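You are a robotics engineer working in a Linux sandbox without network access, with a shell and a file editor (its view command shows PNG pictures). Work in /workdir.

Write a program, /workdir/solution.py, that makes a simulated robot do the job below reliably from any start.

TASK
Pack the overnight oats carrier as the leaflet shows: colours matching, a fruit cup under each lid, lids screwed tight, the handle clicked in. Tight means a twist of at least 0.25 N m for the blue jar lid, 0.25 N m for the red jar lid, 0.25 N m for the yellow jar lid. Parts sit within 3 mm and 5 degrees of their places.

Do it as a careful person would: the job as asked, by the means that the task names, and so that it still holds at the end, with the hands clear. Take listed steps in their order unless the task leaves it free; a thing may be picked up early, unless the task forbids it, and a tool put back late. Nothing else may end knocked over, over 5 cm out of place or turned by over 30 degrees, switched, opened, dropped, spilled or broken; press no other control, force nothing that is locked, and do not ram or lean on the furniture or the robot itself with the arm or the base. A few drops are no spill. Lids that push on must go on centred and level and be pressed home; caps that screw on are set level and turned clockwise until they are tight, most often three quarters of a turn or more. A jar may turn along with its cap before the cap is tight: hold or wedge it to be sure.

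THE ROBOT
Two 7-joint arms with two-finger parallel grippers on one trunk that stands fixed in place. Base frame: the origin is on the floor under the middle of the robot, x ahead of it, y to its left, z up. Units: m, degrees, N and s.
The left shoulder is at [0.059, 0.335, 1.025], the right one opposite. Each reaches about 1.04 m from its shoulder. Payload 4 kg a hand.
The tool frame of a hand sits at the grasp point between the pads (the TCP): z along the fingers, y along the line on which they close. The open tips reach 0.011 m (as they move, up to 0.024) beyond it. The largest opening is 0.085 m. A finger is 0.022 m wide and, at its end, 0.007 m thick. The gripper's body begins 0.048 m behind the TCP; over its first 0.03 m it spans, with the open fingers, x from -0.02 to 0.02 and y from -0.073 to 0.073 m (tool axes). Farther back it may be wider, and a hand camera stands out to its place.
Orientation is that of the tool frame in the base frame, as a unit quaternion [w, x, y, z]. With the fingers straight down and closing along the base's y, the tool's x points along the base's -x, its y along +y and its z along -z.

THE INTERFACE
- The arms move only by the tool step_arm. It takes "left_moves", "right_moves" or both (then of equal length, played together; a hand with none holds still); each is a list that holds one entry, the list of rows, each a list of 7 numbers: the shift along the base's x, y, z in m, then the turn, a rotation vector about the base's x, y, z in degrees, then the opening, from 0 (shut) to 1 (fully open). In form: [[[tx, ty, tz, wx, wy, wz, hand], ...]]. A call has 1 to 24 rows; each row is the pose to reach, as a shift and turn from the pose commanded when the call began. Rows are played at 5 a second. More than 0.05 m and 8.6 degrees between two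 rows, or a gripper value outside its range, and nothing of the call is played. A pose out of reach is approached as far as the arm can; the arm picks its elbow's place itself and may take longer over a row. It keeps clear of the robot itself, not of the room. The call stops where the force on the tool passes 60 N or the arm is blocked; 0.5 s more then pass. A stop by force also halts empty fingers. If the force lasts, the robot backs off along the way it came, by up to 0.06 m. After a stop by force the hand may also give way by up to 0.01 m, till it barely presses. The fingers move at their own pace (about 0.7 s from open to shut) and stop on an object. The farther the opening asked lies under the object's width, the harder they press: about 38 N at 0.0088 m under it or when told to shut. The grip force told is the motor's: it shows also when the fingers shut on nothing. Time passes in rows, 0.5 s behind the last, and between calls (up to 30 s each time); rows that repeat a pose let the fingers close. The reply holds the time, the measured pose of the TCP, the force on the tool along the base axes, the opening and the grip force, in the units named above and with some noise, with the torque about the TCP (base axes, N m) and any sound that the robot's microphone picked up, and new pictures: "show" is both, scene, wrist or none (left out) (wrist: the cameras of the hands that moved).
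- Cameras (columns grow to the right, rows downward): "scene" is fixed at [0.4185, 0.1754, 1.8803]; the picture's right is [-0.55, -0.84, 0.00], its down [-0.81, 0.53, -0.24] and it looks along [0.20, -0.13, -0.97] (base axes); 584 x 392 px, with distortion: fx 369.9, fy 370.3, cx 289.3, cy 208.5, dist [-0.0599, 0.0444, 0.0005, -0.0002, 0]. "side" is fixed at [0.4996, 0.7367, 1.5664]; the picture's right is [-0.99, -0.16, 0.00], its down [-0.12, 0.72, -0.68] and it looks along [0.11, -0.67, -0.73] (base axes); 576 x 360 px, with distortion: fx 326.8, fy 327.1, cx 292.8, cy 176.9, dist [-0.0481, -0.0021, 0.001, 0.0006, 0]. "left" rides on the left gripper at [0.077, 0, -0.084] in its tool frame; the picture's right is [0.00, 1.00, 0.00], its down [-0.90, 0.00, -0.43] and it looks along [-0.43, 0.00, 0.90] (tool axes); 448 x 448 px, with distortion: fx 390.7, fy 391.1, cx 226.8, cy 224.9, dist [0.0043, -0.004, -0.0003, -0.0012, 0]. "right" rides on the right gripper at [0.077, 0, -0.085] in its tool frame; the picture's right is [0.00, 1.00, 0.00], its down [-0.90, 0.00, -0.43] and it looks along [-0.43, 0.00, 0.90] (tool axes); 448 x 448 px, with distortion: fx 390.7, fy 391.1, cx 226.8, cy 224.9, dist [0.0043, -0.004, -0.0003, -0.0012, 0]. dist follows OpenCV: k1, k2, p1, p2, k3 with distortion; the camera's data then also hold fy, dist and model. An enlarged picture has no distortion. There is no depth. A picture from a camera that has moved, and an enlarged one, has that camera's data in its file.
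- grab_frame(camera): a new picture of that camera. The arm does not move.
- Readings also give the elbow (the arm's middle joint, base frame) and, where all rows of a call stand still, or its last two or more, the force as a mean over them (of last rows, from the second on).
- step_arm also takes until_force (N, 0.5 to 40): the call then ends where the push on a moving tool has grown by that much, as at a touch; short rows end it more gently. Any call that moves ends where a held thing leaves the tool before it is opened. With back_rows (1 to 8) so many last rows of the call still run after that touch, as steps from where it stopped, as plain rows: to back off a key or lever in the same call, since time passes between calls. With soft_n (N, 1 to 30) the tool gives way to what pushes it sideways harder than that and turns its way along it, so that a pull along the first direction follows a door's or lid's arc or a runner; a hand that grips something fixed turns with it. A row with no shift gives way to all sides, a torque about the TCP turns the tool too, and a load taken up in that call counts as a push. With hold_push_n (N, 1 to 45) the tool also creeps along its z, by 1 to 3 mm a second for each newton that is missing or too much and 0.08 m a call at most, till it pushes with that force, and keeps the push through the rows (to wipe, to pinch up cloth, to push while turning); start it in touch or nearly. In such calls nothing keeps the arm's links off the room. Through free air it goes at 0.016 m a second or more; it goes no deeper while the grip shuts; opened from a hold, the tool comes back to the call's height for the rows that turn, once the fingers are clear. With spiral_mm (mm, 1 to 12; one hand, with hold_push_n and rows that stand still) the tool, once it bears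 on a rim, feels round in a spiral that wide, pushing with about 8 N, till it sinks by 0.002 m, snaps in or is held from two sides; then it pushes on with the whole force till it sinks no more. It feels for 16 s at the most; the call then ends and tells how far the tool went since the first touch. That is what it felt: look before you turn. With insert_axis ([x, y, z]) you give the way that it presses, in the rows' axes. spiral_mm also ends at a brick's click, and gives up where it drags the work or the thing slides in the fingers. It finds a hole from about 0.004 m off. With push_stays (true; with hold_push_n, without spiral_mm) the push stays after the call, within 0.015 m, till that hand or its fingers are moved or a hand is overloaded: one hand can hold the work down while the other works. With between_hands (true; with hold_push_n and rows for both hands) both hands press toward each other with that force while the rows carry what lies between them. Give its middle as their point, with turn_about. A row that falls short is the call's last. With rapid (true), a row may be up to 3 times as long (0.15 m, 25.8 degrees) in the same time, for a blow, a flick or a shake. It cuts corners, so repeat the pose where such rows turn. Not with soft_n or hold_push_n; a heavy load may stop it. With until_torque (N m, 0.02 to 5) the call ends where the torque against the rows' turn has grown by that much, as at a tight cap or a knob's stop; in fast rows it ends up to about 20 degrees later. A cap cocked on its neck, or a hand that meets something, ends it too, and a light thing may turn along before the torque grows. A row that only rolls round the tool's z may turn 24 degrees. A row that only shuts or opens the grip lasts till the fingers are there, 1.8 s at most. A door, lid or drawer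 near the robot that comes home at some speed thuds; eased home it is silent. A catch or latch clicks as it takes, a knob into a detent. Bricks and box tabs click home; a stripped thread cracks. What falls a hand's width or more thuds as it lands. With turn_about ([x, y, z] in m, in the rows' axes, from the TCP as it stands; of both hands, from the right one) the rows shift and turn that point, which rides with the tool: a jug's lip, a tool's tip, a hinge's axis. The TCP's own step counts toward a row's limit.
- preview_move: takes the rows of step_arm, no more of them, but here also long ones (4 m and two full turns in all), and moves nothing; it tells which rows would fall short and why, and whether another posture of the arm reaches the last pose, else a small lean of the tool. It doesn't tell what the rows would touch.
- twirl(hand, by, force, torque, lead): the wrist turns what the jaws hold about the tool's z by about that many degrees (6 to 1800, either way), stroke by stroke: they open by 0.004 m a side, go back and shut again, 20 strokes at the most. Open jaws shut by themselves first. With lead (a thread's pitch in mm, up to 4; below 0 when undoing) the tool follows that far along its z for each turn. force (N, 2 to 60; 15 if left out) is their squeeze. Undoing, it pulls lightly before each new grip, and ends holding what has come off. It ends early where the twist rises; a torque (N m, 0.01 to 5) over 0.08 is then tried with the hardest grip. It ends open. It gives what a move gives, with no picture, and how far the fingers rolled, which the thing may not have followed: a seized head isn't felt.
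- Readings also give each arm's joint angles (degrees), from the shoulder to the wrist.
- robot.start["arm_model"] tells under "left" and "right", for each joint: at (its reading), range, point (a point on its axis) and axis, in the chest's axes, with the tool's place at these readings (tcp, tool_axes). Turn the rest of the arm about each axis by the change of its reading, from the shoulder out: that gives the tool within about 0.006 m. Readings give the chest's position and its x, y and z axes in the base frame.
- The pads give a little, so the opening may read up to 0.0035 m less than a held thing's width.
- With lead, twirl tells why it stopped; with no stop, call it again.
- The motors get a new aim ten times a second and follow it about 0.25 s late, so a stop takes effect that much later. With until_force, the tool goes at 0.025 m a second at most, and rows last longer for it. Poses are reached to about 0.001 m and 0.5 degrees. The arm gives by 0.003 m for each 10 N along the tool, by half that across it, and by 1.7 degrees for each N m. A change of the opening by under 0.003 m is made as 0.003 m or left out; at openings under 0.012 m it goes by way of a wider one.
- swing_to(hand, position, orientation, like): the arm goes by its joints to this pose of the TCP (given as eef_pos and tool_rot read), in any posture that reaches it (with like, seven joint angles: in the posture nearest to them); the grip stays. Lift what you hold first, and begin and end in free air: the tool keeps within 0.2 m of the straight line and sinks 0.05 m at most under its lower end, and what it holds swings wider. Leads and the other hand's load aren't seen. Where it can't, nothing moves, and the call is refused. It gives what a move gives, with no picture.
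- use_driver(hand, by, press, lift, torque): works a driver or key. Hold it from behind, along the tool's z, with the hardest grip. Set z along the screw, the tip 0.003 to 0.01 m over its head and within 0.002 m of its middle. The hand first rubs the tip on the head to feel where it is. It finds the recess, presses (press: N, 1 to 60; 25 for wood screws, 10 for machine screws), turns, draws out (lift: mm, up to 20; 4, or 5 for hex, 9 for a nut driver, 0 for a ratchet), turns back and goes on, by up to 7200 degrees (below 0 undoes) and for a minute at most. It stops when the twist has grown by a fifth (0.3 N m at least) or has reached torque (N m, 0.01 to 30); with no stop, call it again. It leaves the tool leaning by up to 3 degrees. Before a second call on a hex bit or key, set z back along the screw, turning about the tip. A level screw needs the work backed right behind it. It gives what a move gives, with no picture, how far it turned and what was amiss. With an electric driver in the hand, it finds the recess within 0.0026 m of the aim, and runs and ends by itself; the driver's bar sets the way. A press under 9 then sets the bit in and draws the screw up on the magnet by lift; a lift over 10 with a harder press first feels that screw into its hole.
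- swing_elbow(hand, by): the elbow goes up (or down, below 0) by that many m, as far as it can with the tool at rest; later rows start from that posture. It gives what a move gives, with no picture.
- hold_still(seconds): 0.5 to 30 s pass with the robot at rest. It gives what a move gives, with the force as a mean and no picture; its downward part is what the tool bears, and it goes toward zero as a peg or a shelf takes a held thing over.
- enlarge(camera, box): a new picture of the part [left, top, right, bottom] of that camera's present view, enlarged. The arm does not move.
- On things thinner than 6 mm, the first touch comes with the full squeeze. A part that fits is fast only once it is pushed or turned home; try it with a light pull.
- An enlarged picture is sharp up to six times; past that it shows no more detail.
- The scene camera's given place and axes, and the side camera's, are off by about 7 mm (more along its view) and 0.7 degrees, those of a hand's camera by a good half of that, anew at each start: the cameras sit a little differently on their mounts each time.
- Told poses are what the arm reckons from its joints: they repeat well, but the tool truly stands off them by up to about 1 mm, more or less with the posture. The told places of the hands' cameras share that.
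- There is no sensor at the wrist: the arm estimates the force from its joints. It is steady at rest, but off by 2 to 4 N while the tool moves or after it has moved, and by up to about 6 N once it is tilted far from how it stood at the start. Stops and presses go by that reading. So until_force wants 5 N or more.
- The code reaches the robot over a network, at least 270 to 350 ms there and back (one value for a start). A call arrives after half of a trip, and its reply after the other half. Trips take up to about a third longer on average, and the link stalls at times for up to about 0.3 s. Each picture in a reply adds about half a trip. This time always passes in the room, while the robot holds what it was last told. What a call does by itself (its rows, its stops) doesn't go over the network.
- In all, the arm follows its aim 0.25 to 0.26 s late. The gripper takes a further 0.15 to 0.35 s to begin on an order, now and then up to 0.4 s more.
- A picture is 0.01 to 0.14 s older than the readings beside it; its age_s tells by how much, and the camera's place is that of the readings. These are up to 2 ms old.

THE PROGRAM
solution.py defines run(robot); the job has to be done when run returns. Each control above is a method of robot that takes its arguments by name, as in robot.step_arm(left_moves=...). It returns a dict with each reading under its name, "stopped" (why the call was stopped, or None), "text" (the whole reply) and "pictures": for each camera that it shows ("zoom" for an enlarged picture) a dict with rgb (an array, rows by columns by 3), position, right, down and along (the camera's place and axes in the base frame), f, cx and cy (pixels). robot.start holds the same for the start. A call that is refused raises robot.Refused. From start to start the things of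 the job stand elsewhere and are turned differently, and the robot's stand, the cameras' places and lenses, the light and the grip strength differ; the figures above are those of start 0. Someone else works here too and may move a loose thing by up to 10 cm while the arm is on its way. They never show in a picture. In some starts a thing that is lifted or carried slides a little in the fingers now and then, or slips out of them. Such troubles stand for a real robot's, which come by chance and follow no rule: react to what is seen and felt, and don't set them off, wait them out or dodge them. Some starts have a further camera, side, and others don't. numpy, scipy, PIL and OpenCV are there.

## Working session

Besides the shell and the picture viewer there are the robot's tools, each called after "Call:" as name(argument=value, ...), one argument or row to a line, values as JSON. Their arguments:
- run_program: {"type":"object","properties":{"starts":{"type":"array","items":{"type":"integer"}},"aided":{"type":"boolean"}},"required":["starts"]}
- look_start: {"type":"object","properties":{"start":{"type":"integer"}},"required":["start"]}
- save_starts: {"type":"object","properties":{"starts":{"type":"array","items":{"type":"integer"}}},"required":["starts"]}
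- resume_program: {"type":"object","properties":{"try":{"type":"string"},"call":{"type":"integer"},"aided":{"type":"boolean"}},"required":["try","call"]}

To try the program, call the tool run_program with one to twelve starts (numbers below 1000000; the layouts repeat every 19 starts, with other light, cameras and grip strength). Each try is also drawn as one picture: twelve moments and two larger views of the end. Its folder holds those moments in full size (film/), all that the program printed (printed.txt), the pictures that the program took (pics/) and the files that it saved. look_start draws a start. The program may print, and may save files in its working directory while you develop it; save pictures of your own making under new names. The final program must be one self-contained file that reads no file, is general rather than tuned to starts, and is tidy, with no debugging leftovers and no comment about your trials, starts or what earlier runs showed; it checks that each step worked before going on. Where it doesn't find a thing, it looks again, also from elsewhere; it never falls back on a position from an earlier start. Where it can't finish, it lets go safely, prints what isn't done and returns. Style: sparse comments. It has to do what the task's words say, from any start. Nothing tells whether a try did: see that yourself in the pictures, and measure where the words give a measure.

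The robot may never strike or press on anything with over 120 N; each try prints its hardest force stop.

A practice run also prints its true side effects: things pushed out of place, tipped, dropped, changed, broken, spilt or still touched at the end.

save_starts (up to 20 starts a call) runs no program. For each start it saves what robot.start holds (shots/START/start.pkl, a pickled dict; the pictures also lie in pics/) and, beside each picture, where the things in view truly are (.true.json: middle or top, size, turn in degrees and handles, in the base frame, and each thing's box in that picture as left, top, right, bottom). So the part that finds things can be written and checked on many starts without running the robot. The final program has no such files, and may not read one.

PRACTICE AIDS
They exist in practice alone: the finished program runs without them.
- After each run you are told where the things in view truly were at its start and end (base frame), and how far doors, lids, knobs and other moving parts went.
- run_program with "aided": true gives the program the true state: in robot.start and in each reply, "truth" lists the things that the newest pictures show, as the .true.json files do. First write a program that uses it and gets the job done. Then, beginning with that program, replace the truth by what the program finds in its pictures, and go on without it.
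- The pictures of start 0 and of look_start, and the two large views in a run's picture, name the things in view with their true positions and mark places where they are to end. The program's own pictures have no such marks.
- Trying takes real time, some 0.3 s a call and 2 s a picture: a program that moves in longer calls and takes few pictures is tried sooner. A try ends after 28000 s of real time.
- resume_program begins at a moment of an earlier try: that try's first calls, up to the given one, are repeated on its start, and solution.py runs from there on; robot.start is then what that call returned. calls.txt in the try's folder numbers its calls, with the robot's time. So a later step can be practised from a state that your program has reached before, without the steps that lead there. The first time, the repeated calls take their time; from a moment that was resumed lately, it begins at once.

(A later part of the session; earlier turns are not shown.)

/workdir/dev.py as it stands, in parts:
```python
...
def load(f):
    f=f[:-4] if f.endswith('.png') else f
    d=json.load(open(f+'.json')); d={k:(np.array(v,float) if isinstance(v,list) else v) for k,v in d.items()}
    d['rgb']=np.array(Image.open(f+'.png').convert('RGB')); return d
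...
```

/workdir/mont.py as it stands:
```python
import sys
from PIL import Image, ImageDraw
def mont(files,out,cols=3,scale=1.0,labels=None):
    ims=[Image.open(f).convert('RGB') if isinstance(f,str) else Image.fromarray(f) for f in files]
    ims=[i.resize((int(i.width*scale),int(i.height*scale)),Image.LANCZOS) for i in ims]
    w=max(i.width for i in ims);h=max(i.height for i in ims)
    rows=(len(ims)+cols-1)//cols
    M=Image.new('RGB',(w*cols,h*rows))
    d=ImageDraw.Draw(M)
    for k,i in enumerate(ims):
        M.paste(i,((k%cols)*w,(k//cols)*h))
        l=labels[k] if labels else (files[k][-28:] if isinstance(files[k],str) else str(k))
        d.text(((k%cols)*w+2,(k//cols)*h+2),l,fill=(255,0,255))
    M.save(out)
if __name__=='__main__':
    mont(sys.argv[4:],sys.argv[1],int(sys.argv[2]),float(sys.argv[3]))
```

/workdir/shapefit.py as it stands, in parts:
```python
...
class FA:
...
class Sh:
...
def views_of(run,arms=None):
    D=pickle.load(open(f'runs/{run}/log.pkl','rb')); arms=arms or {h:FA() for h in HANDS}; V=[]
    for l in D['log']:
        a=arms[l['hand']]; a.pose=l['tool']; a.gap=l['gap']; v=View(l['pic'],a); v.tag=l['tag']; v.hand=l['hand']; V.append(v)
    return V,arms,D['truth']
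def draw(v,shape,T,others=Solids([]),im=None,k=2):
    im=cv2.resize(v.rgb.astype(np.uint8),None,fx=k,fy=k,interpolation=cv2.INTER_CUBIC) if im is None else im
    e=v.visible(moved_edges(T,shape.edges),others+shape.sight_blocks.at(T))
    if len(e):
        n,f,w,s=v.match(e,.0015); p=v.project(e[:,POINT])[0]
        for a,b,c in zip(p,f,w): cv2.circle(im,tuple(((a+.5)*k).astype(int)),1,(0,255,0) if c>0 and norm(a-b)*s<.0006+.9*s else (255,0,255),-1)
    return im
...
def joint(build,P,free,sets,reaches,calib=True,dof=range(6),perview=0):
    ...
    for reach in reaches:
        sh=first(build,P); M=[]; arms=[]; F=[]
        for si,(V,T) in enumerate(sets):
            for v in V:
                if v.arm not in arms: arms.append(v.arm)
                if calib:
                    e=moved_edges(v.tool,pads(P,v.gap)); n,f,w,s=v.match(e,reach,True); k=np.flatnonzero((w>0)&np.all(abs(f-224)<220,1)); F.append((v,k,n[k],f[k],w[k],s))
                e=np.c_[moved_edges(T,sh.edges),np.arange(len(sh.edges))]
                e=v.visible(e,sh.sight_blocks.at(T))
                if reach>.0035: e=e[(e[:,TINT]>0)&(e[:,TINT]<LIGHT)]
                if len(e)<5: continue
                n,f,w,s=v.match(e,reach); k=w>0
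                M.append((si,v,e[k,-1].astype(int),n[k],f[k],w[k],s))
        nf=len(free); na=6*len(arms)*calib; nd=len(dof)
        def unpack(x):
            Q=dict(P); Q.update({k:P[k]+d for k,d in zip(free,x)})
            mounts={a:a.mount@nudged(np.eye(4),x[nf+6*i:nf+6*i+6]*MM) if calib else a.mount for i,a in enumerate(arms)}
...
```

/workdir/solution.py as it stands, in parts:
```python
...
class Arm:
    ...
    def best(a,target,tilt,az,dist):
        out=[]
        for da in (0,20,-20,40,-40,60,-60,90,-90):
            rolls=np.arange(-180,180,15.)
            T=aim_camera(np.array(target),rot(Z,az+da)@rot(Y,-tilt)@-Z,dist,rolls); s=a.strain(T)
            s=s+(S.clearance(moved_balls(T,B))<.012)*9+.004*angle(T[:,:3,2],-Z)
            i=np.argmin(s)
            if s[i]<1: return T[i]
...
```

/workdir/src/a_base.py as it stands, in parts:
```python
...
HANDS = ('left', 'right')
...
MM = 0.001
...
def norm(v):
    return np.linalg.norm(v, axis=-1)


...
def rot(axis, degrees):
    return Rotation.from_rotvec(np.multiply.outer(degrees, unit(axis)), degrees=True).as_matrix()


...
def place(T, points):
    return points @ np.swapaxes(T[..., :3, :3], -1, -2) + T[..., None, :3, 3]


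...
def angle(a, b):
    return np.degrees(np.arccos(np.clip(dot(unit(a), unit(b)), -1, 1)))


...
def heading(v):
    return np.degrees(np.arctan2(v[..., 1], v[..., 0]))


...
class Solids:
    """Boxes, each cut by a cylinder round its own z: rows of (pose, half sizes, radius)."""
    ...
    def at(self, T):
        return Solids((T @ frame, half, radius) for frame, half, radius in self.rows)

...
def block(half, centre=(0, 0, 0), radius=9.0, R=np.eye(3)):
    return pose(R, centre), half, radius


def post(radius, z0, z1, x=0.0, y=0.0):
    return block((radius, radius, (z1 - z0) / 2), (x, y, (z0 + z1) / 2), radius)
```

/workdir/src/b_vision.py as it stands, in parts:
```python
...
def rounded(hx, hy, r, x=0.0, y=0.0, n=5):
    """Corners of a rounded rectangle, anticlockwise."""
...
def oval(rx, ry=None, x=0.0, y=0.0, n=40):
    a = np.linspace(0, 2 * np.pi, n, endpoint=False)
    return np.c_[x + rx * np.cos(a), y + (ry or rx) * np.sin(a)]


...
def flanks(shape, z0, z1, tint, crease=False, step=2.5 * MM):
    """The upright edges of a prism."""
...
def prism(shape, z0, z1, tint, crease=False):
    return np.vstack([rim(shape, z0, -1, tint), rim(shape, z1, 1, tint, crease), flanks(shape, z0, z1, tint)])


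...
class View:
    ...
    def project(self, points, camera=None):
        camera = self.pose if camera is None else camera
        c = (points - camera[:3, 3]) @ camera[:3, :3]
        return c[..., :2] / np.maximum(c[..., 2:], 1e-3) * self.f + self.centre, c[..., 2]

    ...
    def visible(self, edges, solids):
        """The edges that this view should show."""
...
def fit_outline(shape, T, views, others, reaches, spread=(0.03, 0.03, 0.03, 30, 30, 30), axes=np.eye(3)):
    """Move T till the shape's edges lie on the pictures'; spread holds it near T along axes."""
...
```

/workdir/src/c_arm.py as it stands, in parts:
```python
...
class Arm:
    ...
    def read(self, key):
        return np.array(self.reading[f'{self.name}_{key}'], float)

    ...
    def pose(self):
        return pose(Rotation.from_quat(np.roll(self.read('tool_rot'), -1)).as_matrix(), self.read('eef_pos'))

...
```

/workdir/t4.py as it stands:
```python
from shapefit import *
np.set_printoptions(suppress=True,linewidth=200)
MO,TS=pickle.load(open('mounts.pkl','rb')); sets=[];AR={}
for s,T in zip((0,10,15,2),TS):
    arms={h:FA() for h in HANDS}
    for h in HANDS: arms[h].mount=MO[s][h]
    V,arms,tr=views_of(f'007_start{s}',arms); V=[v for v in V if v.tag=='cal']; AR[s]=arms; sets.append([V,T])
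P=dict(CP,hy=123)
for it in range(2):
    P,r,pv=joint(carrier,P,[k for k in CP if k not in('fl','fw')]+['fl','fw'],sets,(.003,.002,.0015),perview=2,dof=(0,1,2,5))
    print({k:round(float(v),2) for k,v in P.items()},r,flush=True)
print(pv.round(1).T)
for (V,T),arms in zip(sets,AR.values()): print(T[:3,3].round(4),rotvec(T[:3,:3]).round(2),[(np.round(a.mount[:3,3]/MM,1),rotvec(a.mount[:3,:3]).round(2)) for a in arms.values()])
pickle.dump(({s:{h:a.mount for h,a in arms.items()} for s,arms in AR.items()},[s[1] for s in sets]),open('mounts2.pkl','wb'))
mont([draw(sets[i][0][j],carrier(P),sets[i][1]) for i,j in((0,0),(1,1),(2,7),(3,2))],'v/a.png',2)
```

```bash
cd /workdir && sed -i "s/P=dict(CP,hy=123)/P=dict(CP,hy=124,fl=6.5,pz=26,sz=26,px=-25.8,a=71.8,hx=-1.8)/; s/\[k for k in CP if k not in('fl','fw')\]+\['fl','fw'\]/[k for k in CP if k not in('pitch',)]/; s/(.003,.002,.0015)/(.002,.0015)/" t4.py && time python3 t4.py
```

```text
{'fw': 11.2, 'ft': 11.49, 'fr': 5.78, 'fg': 0.23, 'fl': 6.77, 'ph': 26.19, 'px': -25.91, 'pitch': 78.0, 'pz': 26.18, 'w': 3.01, 'tr': 10.5, 'ti': 6.58, 'tx': 21.12, 'tz': 33.92, 'sa': 10.12, 'sb': 36.15, 'sx': 51.06, 'sy': 48.0, 'sz': 26.28, 'hr': 10.51, 'hi': 6.35, 'hx': -1.92, 'hy': 123.97, 'hz': 27.91, 'a': 71.84, 'b': 137.43} [0.18, 0.17, 0.15, 0.14, 0.1, 0.14, 0.22, 0.44, 0.09, 0.1, 0.08, 0.07, 0.09, 0.09, 0.06, 0.12, 0.1, 0.08, 0.08, 0.09, 0.12, 0.1, 0.07, 0.08, 0.12, 0.1, 0.1, 0.1, 0.13, 0.1, 0.07, 0.22, 0.32, 0.2, 0.61, 0.31, 0.38, 1.17, 0.09, 0.46, 0.13, 0.09, 0.52, 0.14, 0.54, 0.08, 0.2, 0.18, 0.16, 0.15, 0.22, 0.7, 0.36, 0.26, 0.19, 0.23, 0.41, 0.15, 0.26, 0.48, 0.31, 0.4]
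{'fw': 11.17, 'ft': 11.44, 'fr': 5.63, 'fg': 0.19, 'fl': 6.77, 'ph': 26.19, 'px': -25.9, 'pitch': 78.0, 'pz': 26.17, 'w': 3.01, 'tr': 10.5, 'ti': 6.58, 'tx': 21.13, 'tz': 33.92, 'sa': 10.12, 'sb': 36.14, 'sx': 51.06, 'sy': 48.0, 'sz': 26.28, 'hr': 10.52, 'hi': 6.35, 'hx': -1.91, 'hy': 123.98, 'hz': 27.88, 'a': 71.83, 'b': 137.4} [0.16, 0.19, 0.16, 0.16, 0.19, 0.23, 0.1, 0.39, 0.07, 0.09, 0.09, 0.06, 0.08, 0.08, 0.06, 0.12, 0.09, 0.07, 0.07, 0.07, 0.1, 0.08, 0.05, 0.09, 0.07, 0.09, 0.1, 0.09, 0.09, 0.08, 0.06, 0.21, 0.34, 0.24, 0.56, 0.2, 0.52, 0.73, 0.05, 0.46, 0.14, 0.11, 0.53, 0.13, 0.55, 0.08, 0.2, 0.17, 0.16, 0.15, 0.14, 0.72, 0.38, 0.33, 0.21, 0.17, 0.37, 0.1, 0.25, 0.5, 0.35, 0.39]
[[ 0.5  0.1  0.5  0.6 -0.  -0.5 -0.8 -0.3  0.   0.3 -0.1 -0.2  0.2 -0.5  0.2  0.3 -0.2  0.8  0.2 -0.1 -0.6 -0.   0.   0.2  0.   0.5 -0.4 -0.1  0.5 -0.3 -0.1]
 [ 0.1  0.5 -0.  -0.6 -0.3  0.8 -1.6  0.2  0.4  0.1 -0.  -0.   0.1 -0.  -0.4  0.1 -0.1  0.1  0.3  0.   0.  -0.7 -0.3  0.3  0.6 -0.  -0.2  0.2 -0.4 -0.1 -0. ]
 [ 0.2 -0.2 -0.   0.1  0.1  0.5 -0.5 -0.5 -0.4  0.3 -0.3  0.   0.2  0.1 -0.2  0.3 -0.2 -0.1 -0.1  0.1  0.2  0.  -0.   0.5 -0.7  0.8  0.1 -0.2  0.8 -0.8 -0.2]]
[ 0.6632 -0.0495  0.7534] [0.   0.   0.01] [(array([ 0. ,  3.1, -8.6]), array([-0.05,  0.53, -0.03])), (array([ 5.3, -3.5, -0.3]), array([-0.36, -0.09,  0.15]))]
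[0.6626 0.1006 0.7539] [ 0.    0.   -0.03] [(array([-0.9,  0.6,  0.3]), array([-0.16, -0.27,  0.08])), (array([0.3, 0.9, 8.7]), array([-0.06,  0.39, -0.24]))]
[0.6626 0.0506 0.7535] [ 0.    0.   -0.04] [(array([-2.2, -2.8, -8.2]), array([-0.39, -0.09,  0.31])), (array([ 1.9, -0.6, -4. ]), array([-0.26, -0.49, -0.14]))]
[0.6637 0.0001 0.7537] [0.   0.   0.02] [(array([ 0.7, -0. ,  2.4]), array([ 0.08, -0.09, -0.02])), (array([ 2.2,  2.5, -9.2]), array([-0.48, -0.33, -0.28]))]
real	1m8.835s
user	1m15.855s
sys	0m2.499s
```

View /workdir/v/a.png

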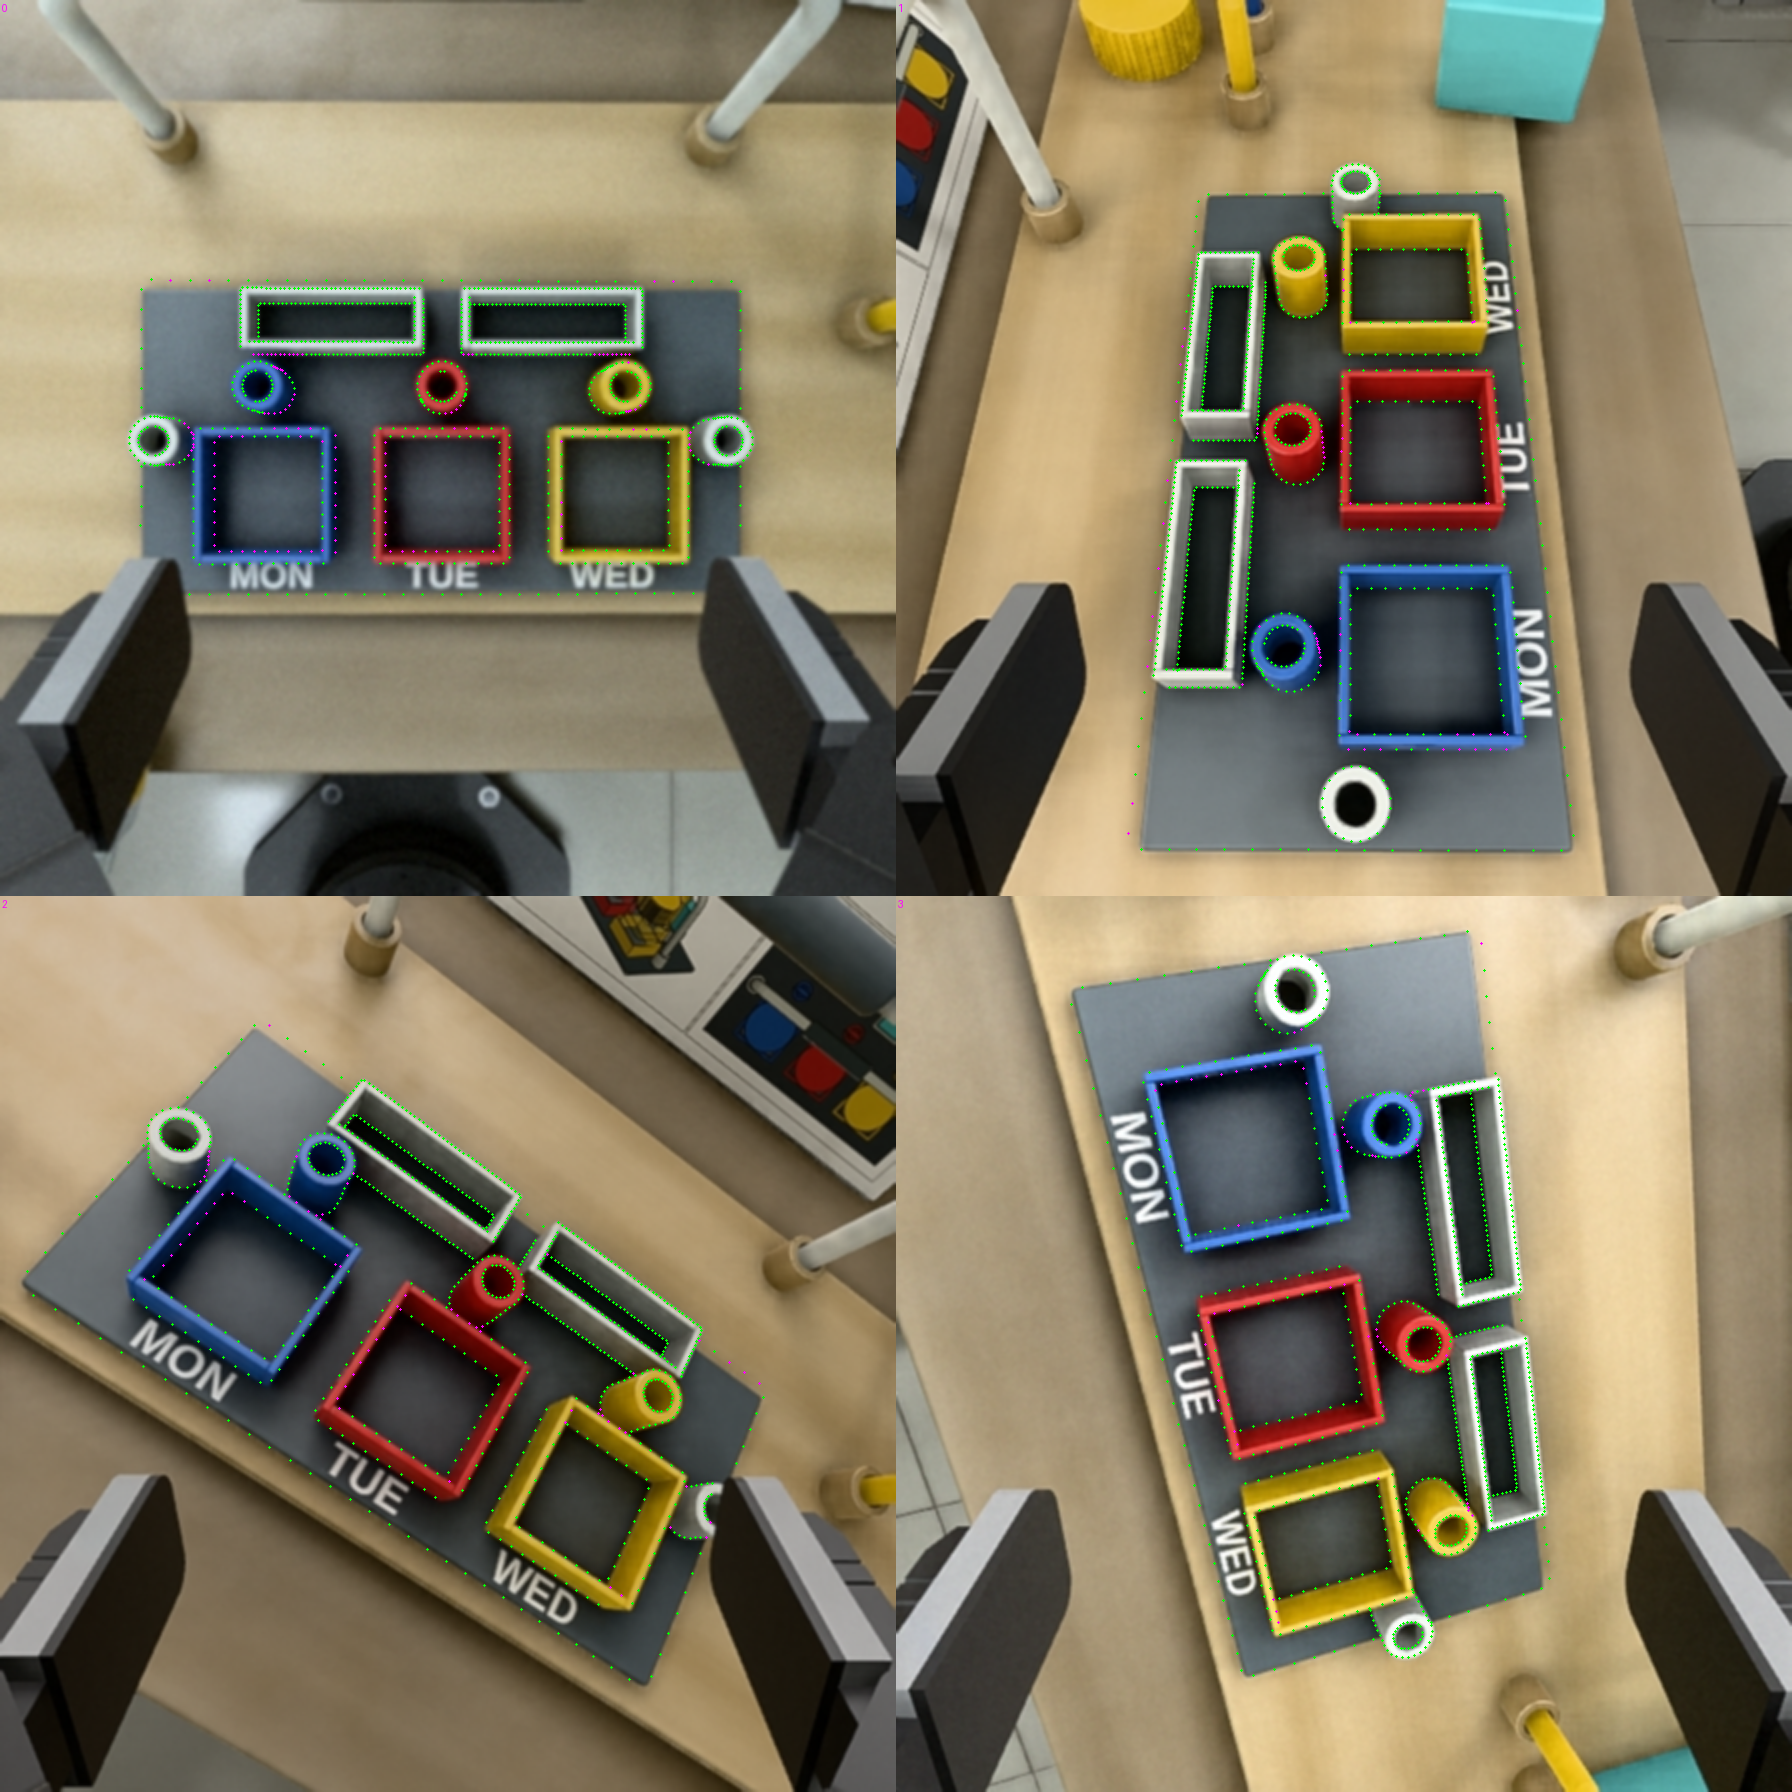

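```bash
cd /workdir
cat > t5.py <<'E'
from shapefit import *
np.set_printoptions(suppress=True,linewidth=200)
MO,TS=pickle.load(open('mounts2.pkl','rb'))
def data(s):
    arms={h:FA() for h in HANDS}
    for h in HANDS: arms[h].mount=MO[s][h]
    return views_of(f'008_start{s}',arms)
def col(n): return BLUE if 'blue' in n else RED if 'red' in n or 'rasp' in n else YELLOW
def jar(p,t=RED):
    p={k:v*MM for k,v in p.items()}
    band=rounded(p['bh'],p['bh'],p['br']); oats=rounded(p['oh'],p['oh'],p['or']); glass=rounded(p['gh'],p['gh'],p['gr']); neck=oval(p['nr'])
    E=[rim(band,p['b0'],-1,t,painted=True),rim(band,p['b1'],1,t,painted=True),flanks(band,p['b0'],p['b1'],t),prism(oats,p['o0'],p['o1'],PLAIN,True),
       flanks(glass,p['g0'],p['g1'],PLAIN),rim(glass,p['g0'],-1,PLAIN),flanks(neck,p['n0'],p['n1'],PLAIN),rim(neck,p['n1'],1,PLAIN)]
    return Sh(np.vstack(E),[block((.0225,.0225,.0205),(0,0,.0235),.029),block((.025,.025,.006),(0,0,.032),.032)])
JP=dict(bh=25.7,br=8,b0=26,b1=38,oh=23.5,o0=3,o1=44,gh=25.5,gr=8,g0=1,g1=53,nr=22,n0=57,n1=70); JP['or']=6
if __name__=='__main__':
  sets=[];names=[]
  for s in (0,10,15):
    V,arms,tr=data(s)
    for t in tr:
        if 'oats' not in t['name']: continue
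        vs=[v for v in V if v.tag==t['name']]; sh=jar(JP,col(t['name'])); best=None
        for yaw in range(0,360,15):
            R=rot(Z,yaw)@rot(Y,t['tilt'])
            if t['tilt']<5 and yaw>=90: continue
            T=pose(R,t['centre']-R@[0,0,.035]); f=fit_outline(sh,T,vs,Solids([]),(.008,.005,.003,.0015))
            if best is None or f.score>best.score: best=f
        T=best.pose; print(s,t['name'],t['centre'],t['yaw'],t['tilt'],'|',place(T,np.array([[0,0,.035]])).round(4),angle(T[:3,2],Z).round(1),heading(T[:3,2]).round(1),heading(T[:3,0]).round(1),round(best.share,2),round(best.score,2))
        sets.append([vs,T]); names.append(t['name'])
  pickle.dump([(n,S[1]) for n,S in zip(names,sets)],open('jars.pkl','wb'))
  mont([draw(v,jar(JP,col(n)),T) for (vs,T),n in list(zip(sets,names))[:4] for v in vs],'v/a.png',4,.5)
E
time python3 t5.py
```

```text
0 blue oats jar [0.807, 0.309, 0.789] 173.0 0 | [[0.8068 0.3096 0.7916]] 0.4 -155.9 83.3 0.72 0.71
0 red oats jar [0.69, 0.454, 0.765] -105.0 89 | [[0.6903 0.4564 0.7658]] 89.8 75.2 -11.3 0.86 0.68
0 yellow oats jar [0.506, 0.115, 0.765] -170.0 90 | [[0.504  0.1158 0.7641]] 90.3 168.2 -73.3 0.84 0.69
10 blue oats jar [0.585, 0.591, 0.765] 93.0 89 | [[0.584  0.5932 0.7661]] 89.5 93.2 33.2 0.87 0.68
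10 red oats jar [0.702, 0.548, 0.784] -45.0 27 | [[0.7018 0.5495 0.7869]] 27.5 89.5 38.7 0.83 0.75
10 yellow oats jar [0.516, 0.401, 0.765] -99.0 89 | [[0.5139 0.4019 0.7645]] 89.4 171.8 -129.4 0.86 0.68
15 blue oats jar [0.625, 0.34, 0.789] -90.0 0 | [[0.6252 0.3406 0.7918]] 1.2 165.7 0.8 0.7 0.75
15 red oats jar [0.545, 0.528, 0.765] 70.0 89 | [[0.5425 0.5299 0.7651]] 88.7 160.1 100.6 0.78 0.64
15 yellow oats jar [0.599, 0.251, 0.789] 43.0 0 | [[0.5992 0.2516 0.7922]] 1.0 168.7 43.0 0.78 0.73
real	0m8.777s
user	0m8.225s
sys	0m0.666s
```

View /workdir/v/a.png

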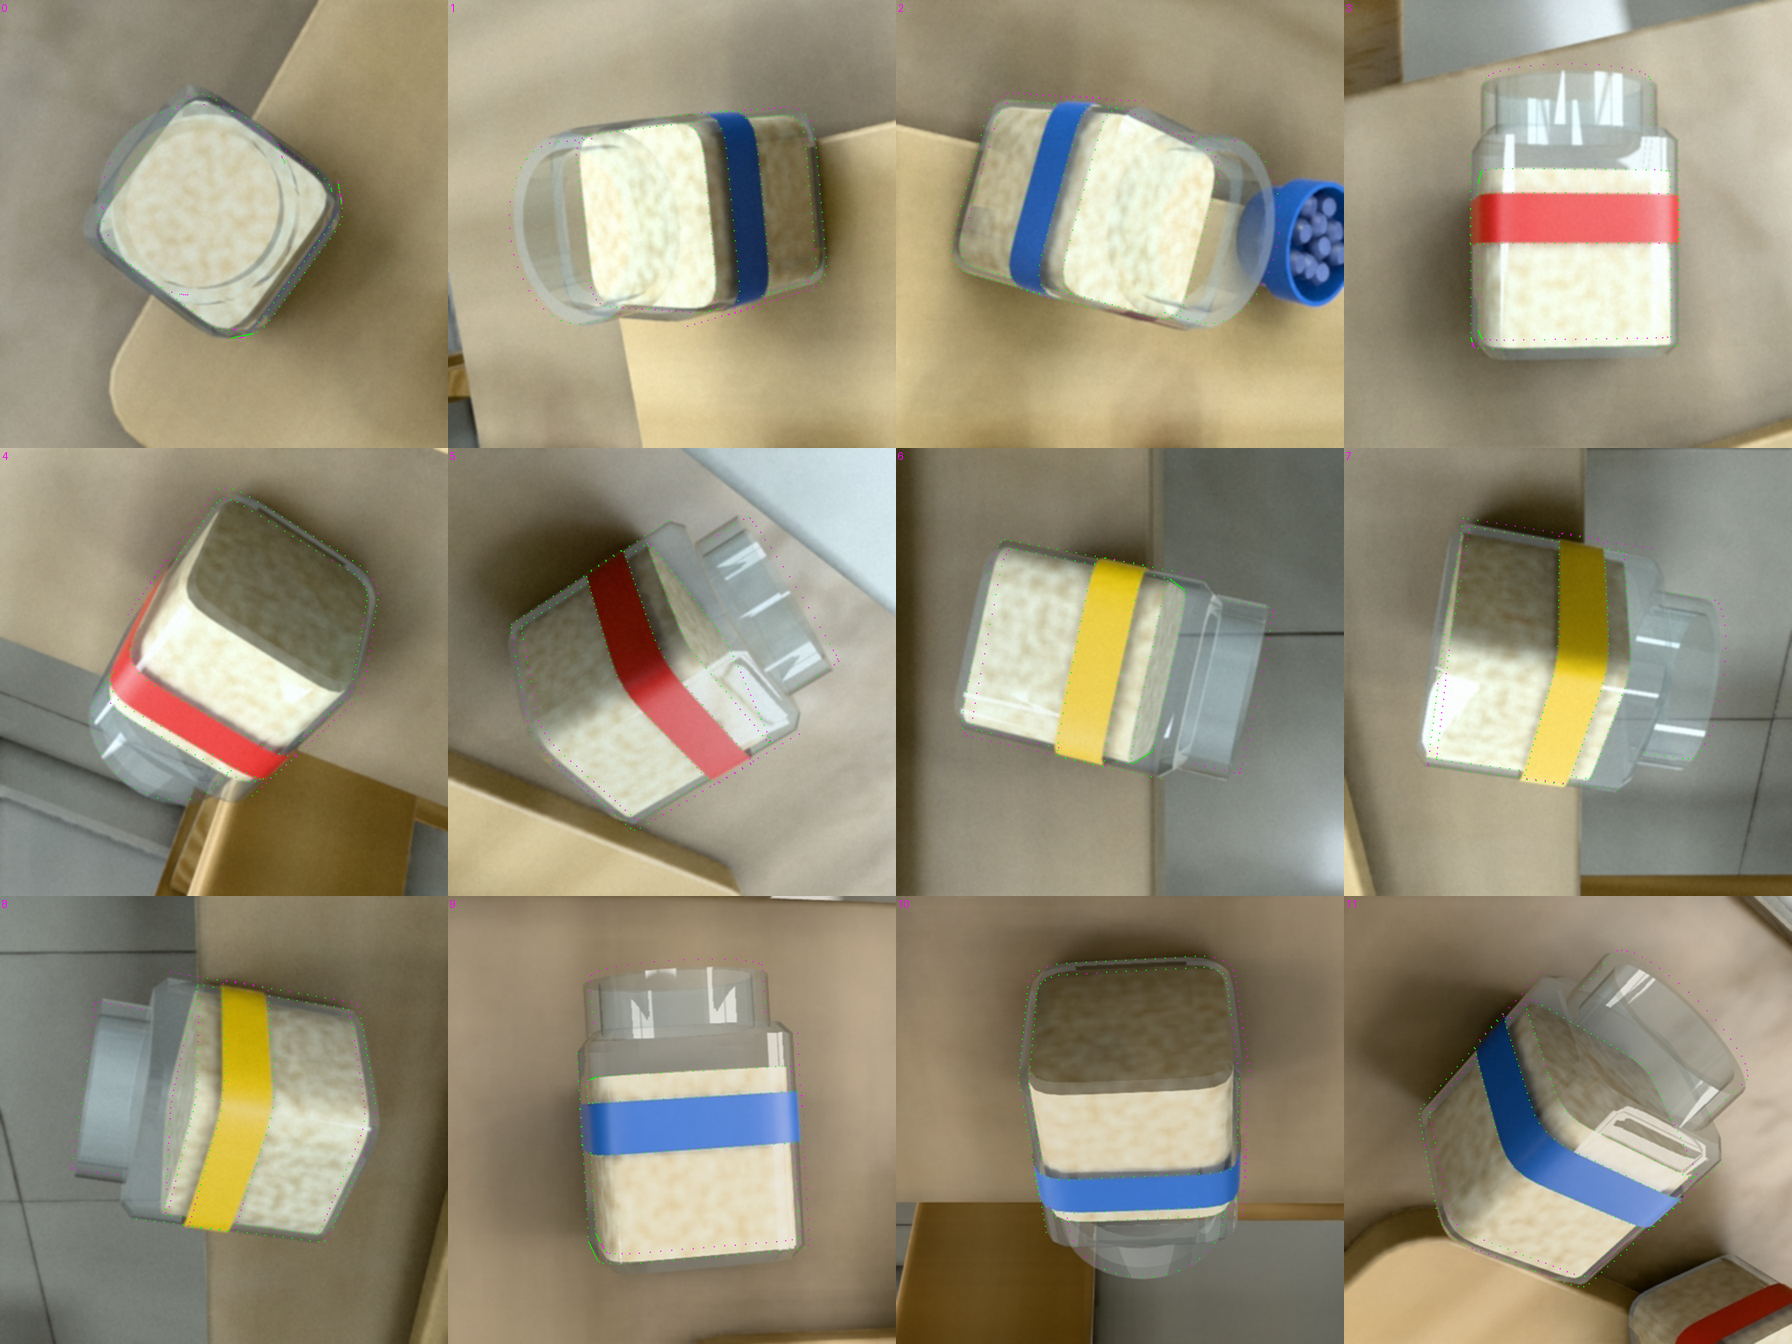

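```bash
cd /workdir && python3 - <<'E'
s=open('shapefit.py').read()
s=s.replace("                e=v.visible(e,sh.sight_blocks.at(T))","                if hasattr(v,'tint'): e[e[:,TINT]==RED,TINT]=v.tint\n                e=v.visible(e,sh.sight_blocks.at(T))")
open('shapefit.py','w').write(s)
E
cat > t6.py <<'E'
from t5 import *
def cup(p,t=RED):
    p={k:v*MM for k,v in p.items()}
    return Sh(np.vstack([prism(oval(p['r']),p['z'],p['h'],t,True),rim(oval(p['ri']),p['h'],1,PLAIN,crease=True,hollow=True),flanks(oval(p['rl']),0,p['z'],t),rim(oval(p['rl']),0,-1,t)]),[post(.0222,.013,.0257),post(.0185,0,.013)])
def lid(p,t=RED):
    p={k:v*MM for k,v in p.items()}
    return Sh(np.vstack([rim(oval(p['rb']),0,-1,t),rim(oval(p['rt']),p['h'],1,t,True),flanks(oval(p['r']),.002,.026,t)]),[post(.027,0,.028)])
def ice(p,t=CYAN):
    p={k:v*MM for k,v in p.items()}
    return Sh(prism(box(p['a'],p['b']),-p['c'],p['c'],t),[block((.034,.008,.028))])
D={s:data(s) for s in (0,10,15)}
for key,build,P,free,zc in (('oats',jar,dict(JP,b0=28.5,b1=40.5,o1=46.5,g1=54),[k for k in JP if k!='n1'],.035),('cup',cup,dict(r=22.5,z=13,h=26,ri=20.5,rl=19),['r','z','h','ri','rl'],.013),('lid',lid,dict(rb=28.5,rt=28,r=28.5,h=29),['rb','rt','r','h'],.0145),('ice',ice,dict(a=35,b=9,c=29),'abc',0)):
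  sets=[];names=[]
  for s,(V,arms,tr) in D.items():
    for t in tr:
        if key not in t['name']: continue
        vs=[v for v in V if v.tag==t['name'] and norm(v.project(np.array([t['centre']]))[0][0]-224)<80]; sh=build(P,CYAN if key=='ice' else col(t['name'])); best=None
        if len(vs)<2: continue
        for v in vs: v.tint=col(t['name'])
        for yaw in range(0,360,15):
            R=rot(Z,yaw)@rot(Y,t['tilt'])
            if t['tilt']<5 and yaw>=(180 if key=='ice' else 90 if key=='oats' else 1): continue
            T=pose(R,t['centre']-R@[0,0,zc]); f=fit_outline(sh,T,vs,Solids([]),(.008,.005,.003,.0015))
            if best is None or f.score>best.score: best=f
        if best.share>.6: sets.append([vs,best.pose]); names.append(t)
  P,r,pv=joint(build,P,list(free),sets,(.002,.0015,.001),calib=False,perview=.5)
  print(key,{k:round(float(v),2) for k,v in P.items()},np.median(r))
  for t,(vs,T) in zip(names,sets): print('  ',t['name'],t['tilt'],((place(T,np.array([[0,0,zc]]))[0]-t['centre'])/MM).round(1),angle(T[:3,2],Z).round(1),T[2,3].round(4))
  if key!='oats': mont([draw(v,build(P,CYAN if key=='ice' else col(t['name'])),T,k=1) for (vs,T),t in list(zip(sets,names))[:4] for v in vs],f'v/{key}.png',8,.55)
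mont(['v/cup.png','v/lid.png','v/ice.png'],'v/a.png',1)
E
time python3 t6.py
```

```text
oats {'bh': 25.19, 'br': 8.37, 'b0': 28.08, 'b1': 39.99, 'oh': 23.13, 'o0': 3.09, 'o1': 46.03, 'gh': 24.49, 'gr': 6.6, 'g0': 1.54, 'g1': 36.79, 'nr': 23.29, 'n0': -2.91, 'n1': 70.0, 'or': 7.66} 0.09
   blue oats jar 0 [-0.4  0.7  0.1] 0.1 0.7541
   red oats jar 89 [-0.1  0.5  0.8] 89.4 0.7654
   yellow oats jar 90 [-0.   0.4  0.7] 90.0 0.7657
   blue oats jar 89 [-0.8  0.2  1.2] 89.3 0.7658
   red oats jar 27 [-0.5  0.4  0.9] 27.1 0.7538
   yellow oats jar 89 [-0.2  0.8  1.4] 89.4 0.766
   blue oats jar 0 [-0.1  0.5  0.7] 0.2 0.7547
   red oats jar 89 [-0.4  0.9  0.9] 89.4 0.7655
   yellow oats jar 0 [-0.2  0.5  0.6] 0.1 0.7546
cup {'r': 22.44, 'z': 13.06, 'h': 25.17, 'ri': 20.63, 'rl': 17.99} 0.11
   blueberry cup 0 [0.1 0.6 1. ] 0.4 0.755
   raspberry cup 0 [0.1 0.9 0.5] 0.3 0.7545
   banana cup 0 [-0.   0.8  1.5] 0.2 0.7555
   blueberry cup 0 [-0.4  0.4  1.8] 0.1 0.7558
   raspberry cup 0 [-0.3  0.5  1.8] 0.0 0.7558
   banana cup 0 [-0.4  0.4  2.1] 0.1 0.7561
   blueberry cup 32 [-0.2  0.7  1.5] 31.9 0.7505
   raspberry cup 0 [-0.3  0.9  1.5] 0.2 0.7555
   banana cup 0 [-0.4  0.8  2. ] 0.1 0.756
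lid {'rb': 28.79, 'rt': 28.29, 'r': 29.01, 'h': 28.18} 0.08
   blue jar lid 0 [-0.7  0.1  0.2] 0.7 0.7537
   red jar lid 23 [-2.2  0.2 -0.4] 23.2 0.7503
   yellow jar lid 0 [-1.2 -0.1 -0.2] 0.5 0.7533
   blue jar lid 23 [-1.1  0.8  1.3] 23.4 0.752
   red jar lid 0 [-0.6  0.5  1.4] 0.7 0.7549
   yellow jar lid 0 [-0.6  0.3  1.6] 0.6 0.7551
   blue jar lid 0 [-0.7  0.4  1.1] 0.6 0.7546
   red jar lid 0 [-0.8  0.2  0.6] 0.6 0.7541
   yellow jar lid 0 [-0.8  0.1  1. ] 0.4 0.7545
ice {'a': 34.1, 'b': 8.6, 'c': 28.17} 0.14
   ice pack 0 [-0.7 -0.2 -1.5] 0.5 0.7815
   ice pack 0 [-0.4  1.6  0.8] 2.1 0.7838
   ice pack 0 [-0.5  0.7  2.7] 0.1 0.7857
   ice pack 0 [-0.   0.3  0.2] 0.6 0.7832
   ice pack 0 [-0.3  1.  -2.2] 0.2 0.7808
   ice pack 0 [ 0.2  0.  -0.6] 0.2 0.7824
real	0m28.210s
user	0m37.191s
sys	0m1.040s
```

```bash
cd /workdir
cat > t7.py <<'E'
from t5 import *
def ortho(v,o,a,b,ra,rb,res):
    A,B=np.meshgrid(np.arange(*ra,res),np.arange(rb[1],rb[0],-res)); P=o+(A[...,None]*a+B[...,None]*b)*MM
    uv=v.project(P)[0].astype(np.float32); im=cv2.remap(v.rgb,uv[...,0],uv[...,1],cv2.INTER_CUBIC).clip(0,255).astype(np.uint8)
    for z in range(int(np.ceil(rb[0]/10)*10),rb[1],10):
        r=int((rb[1]-z)/res); im[r,::6]=255; cv2.putText(im,str(z),(0,r),0,.35,(255,255,255))
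    for z in range(int(np.ceil(ra[0]/10)*10),ra[1],10): im[::6,int((z-ra[0])/res)]=255
    return im
if __name__=='__main__':
  ims=[]
  for s,y0 in((0,-.05),(10,.1),(15,.05)):
    V,arms,tr=data(s)
    for v in V:
        if 'spoon' in v.tag:
            d=v.pose[:3,2]; print(s,d.round(2))
            if d[2]<-.9: continue
            o=np.array([.715,y0-.25,.754])
            ims.append(ortho(v,o,-Y if abs(d[0])>abs(d[1]) else X,Z,(-20,20),(-5,112),.18))
  mont(ims,'v/a.png',9)
E
python3 t7.py
```

```text
0 [ 0.17 -0.   -0.99]
0 [-0.    0.71 -0.7 ]
0 [-0.01 -0.71 -0.71]
0 [ 0.77 -0.01 -0.64]
10 [ 0.17  0.   -0.98]
10 [-0.01  0.71 -0.71]
10 [ 0.   -0.71 -0.7 ]
10 [ 0.77  0.01 -0.64]
15 [ 0.16 -0.   -0.99]
15 [ 0.01  0.71 -0.7 ]
15 [-0.01 -0.7  -0.71]
15 [ 0.77 -0.   -0.64]
```

View /workdir/v/a.png

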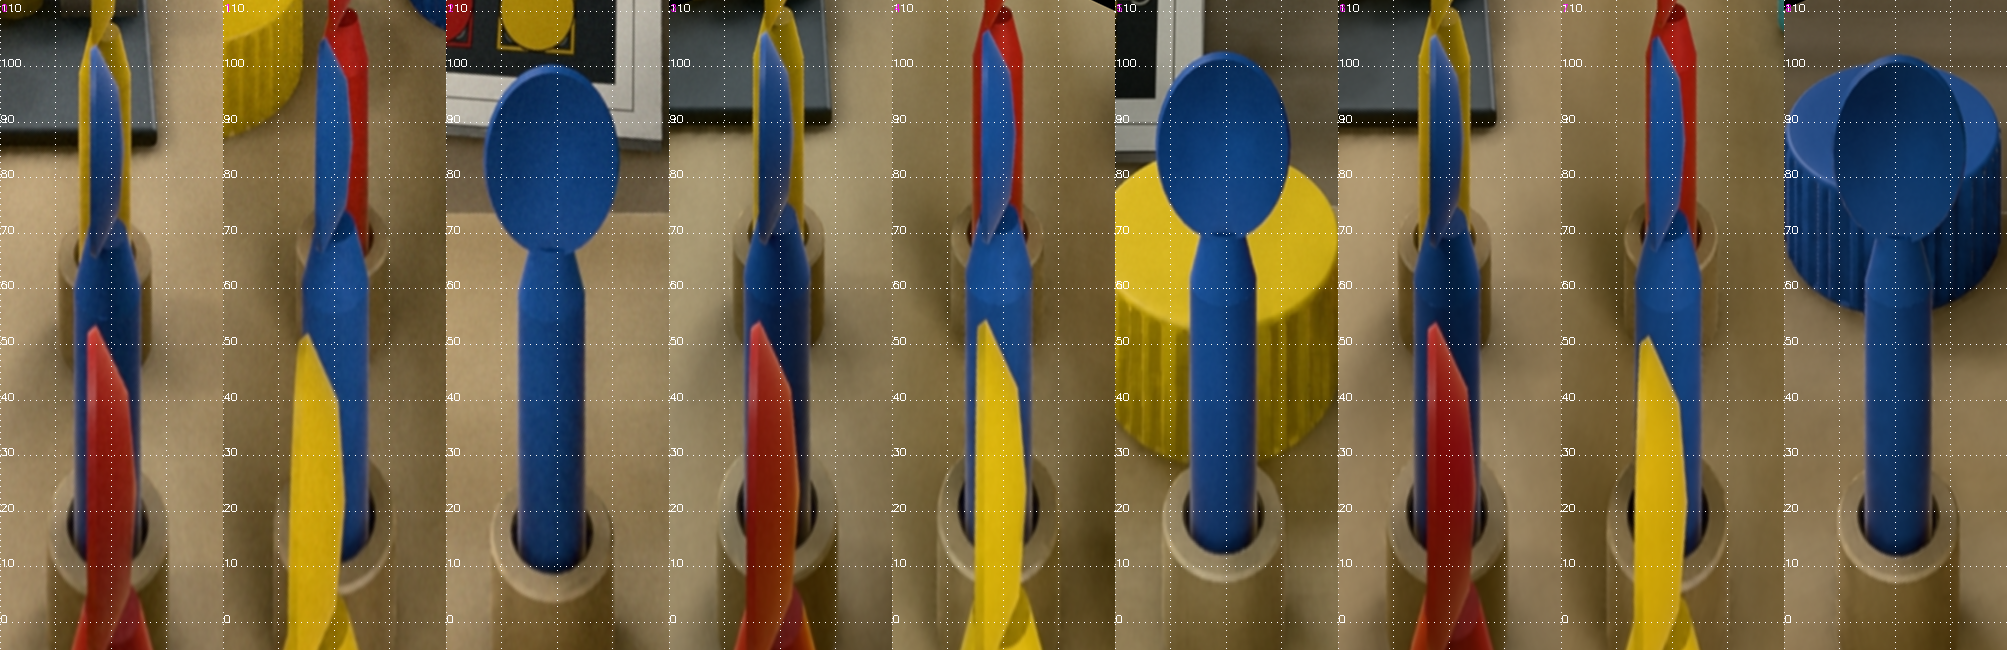

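```bash
cd /workdir && cat > t8.py <<'E'
from t7 import *
ims=[]
for s,y0 in((10,.1),(15,.05)):
    V,arms,tr=data(s)
    for v in V:
        if 'handle' in v.tag:
            d=v.pose[:3,2]; print(s,d.round(2))
            if d[0]>.5: ims.append(ortho(v,np.array([.8,y0,.754]),-Y,Z,(-140,140),(-10,155),.3))
mont(ims,'v/a.png',2)
E
python3 t8.py
```

```text
10 [ 0.18 -0.01 -0.98]
10 [-0.01  0.7  -0.71]
10 [ 0.62 -0.35 -0.7 ]Traceback (most recent call last):
  File "/workdir/t8.py", line 8, in <module>
    if d[0]>.5: ims.append(ortho(v,np.array([.8,y0,.754]),-Y,Z,(-140,140),(-10,155),.3))
                           ~~~~~^^^^^^^^^^^^^^^^^^^^^^^^^^^^^^^^^^^^^^^^^^^^^^^^^^^^^^^
  File "/workdir/t7.py", line 6, in ortho
    r=int((rb[1]-z)/res); im[r,::6]=255; cv2.putText(im,str(z),(0,r),0,.35,(255,255,255))
                          ~~^^^^^^^
IndexError: index 550 is out of bounds for axis 0 with size 550
```

View /workdir/v/a.png

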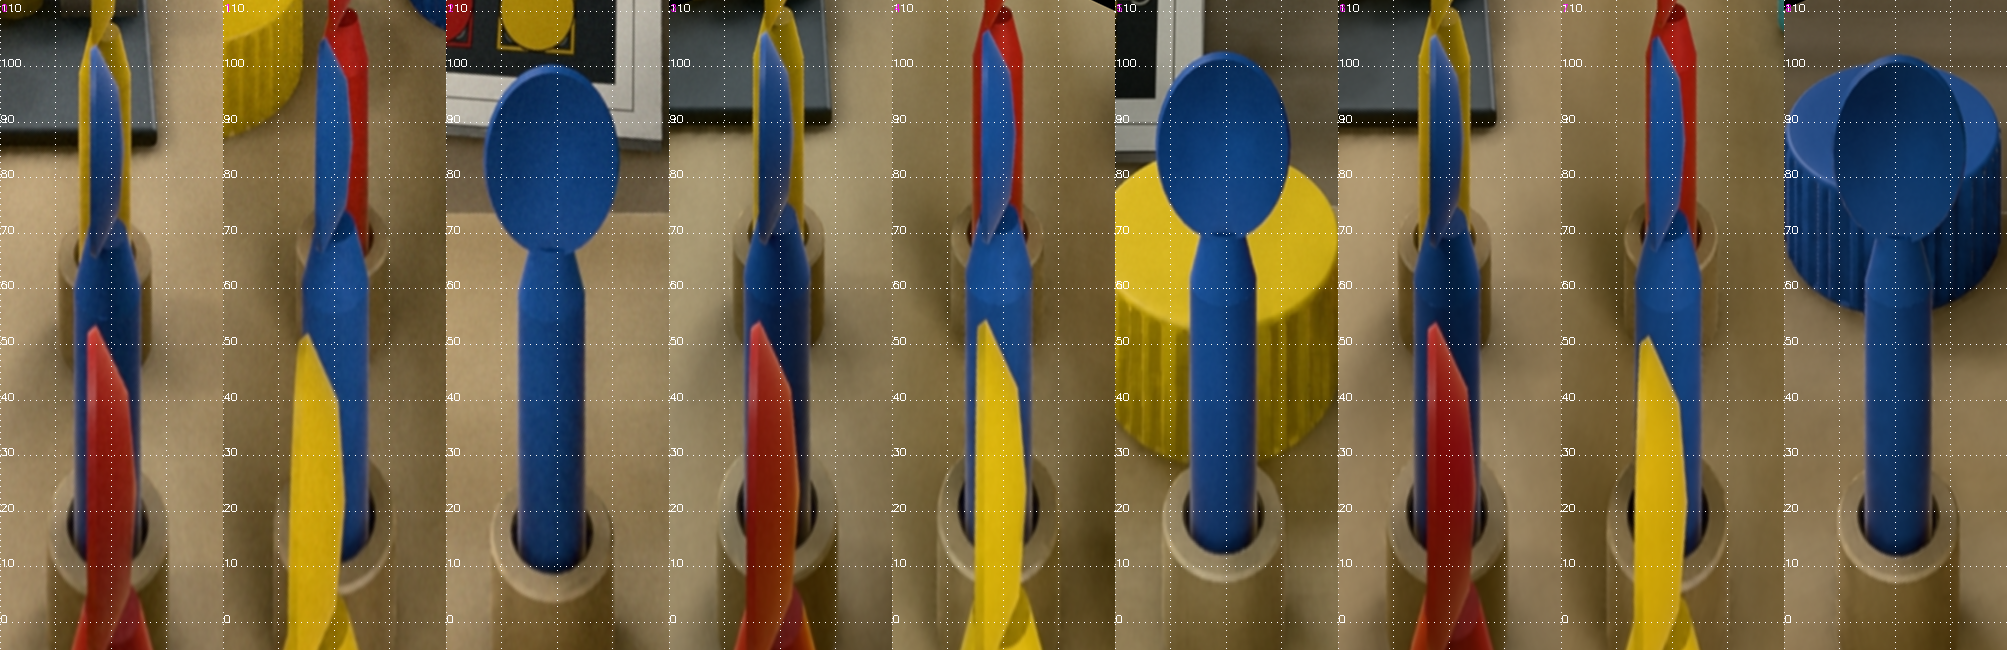

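```bash
cd /workdir && sed -i 's/(-10,155),.3/(-8,155),.3/' t8.py && rm v/a.png && python3 t8.py
```

```text
10 [ 0.18 -0.01 -0.98]
10 [-0.01  0.7  -0.71]
10 [ 0.62 -0.35 -0.7 ]
10 [ 0.77  0.01 -0.64]
15 [ 0.17  0.01 -0.99]
15 [-0.    0.71 -0.7 ]
15 [ 0.45 -0.54 -0.71]
15 [ 0.77 -0.01 -0.64]
```

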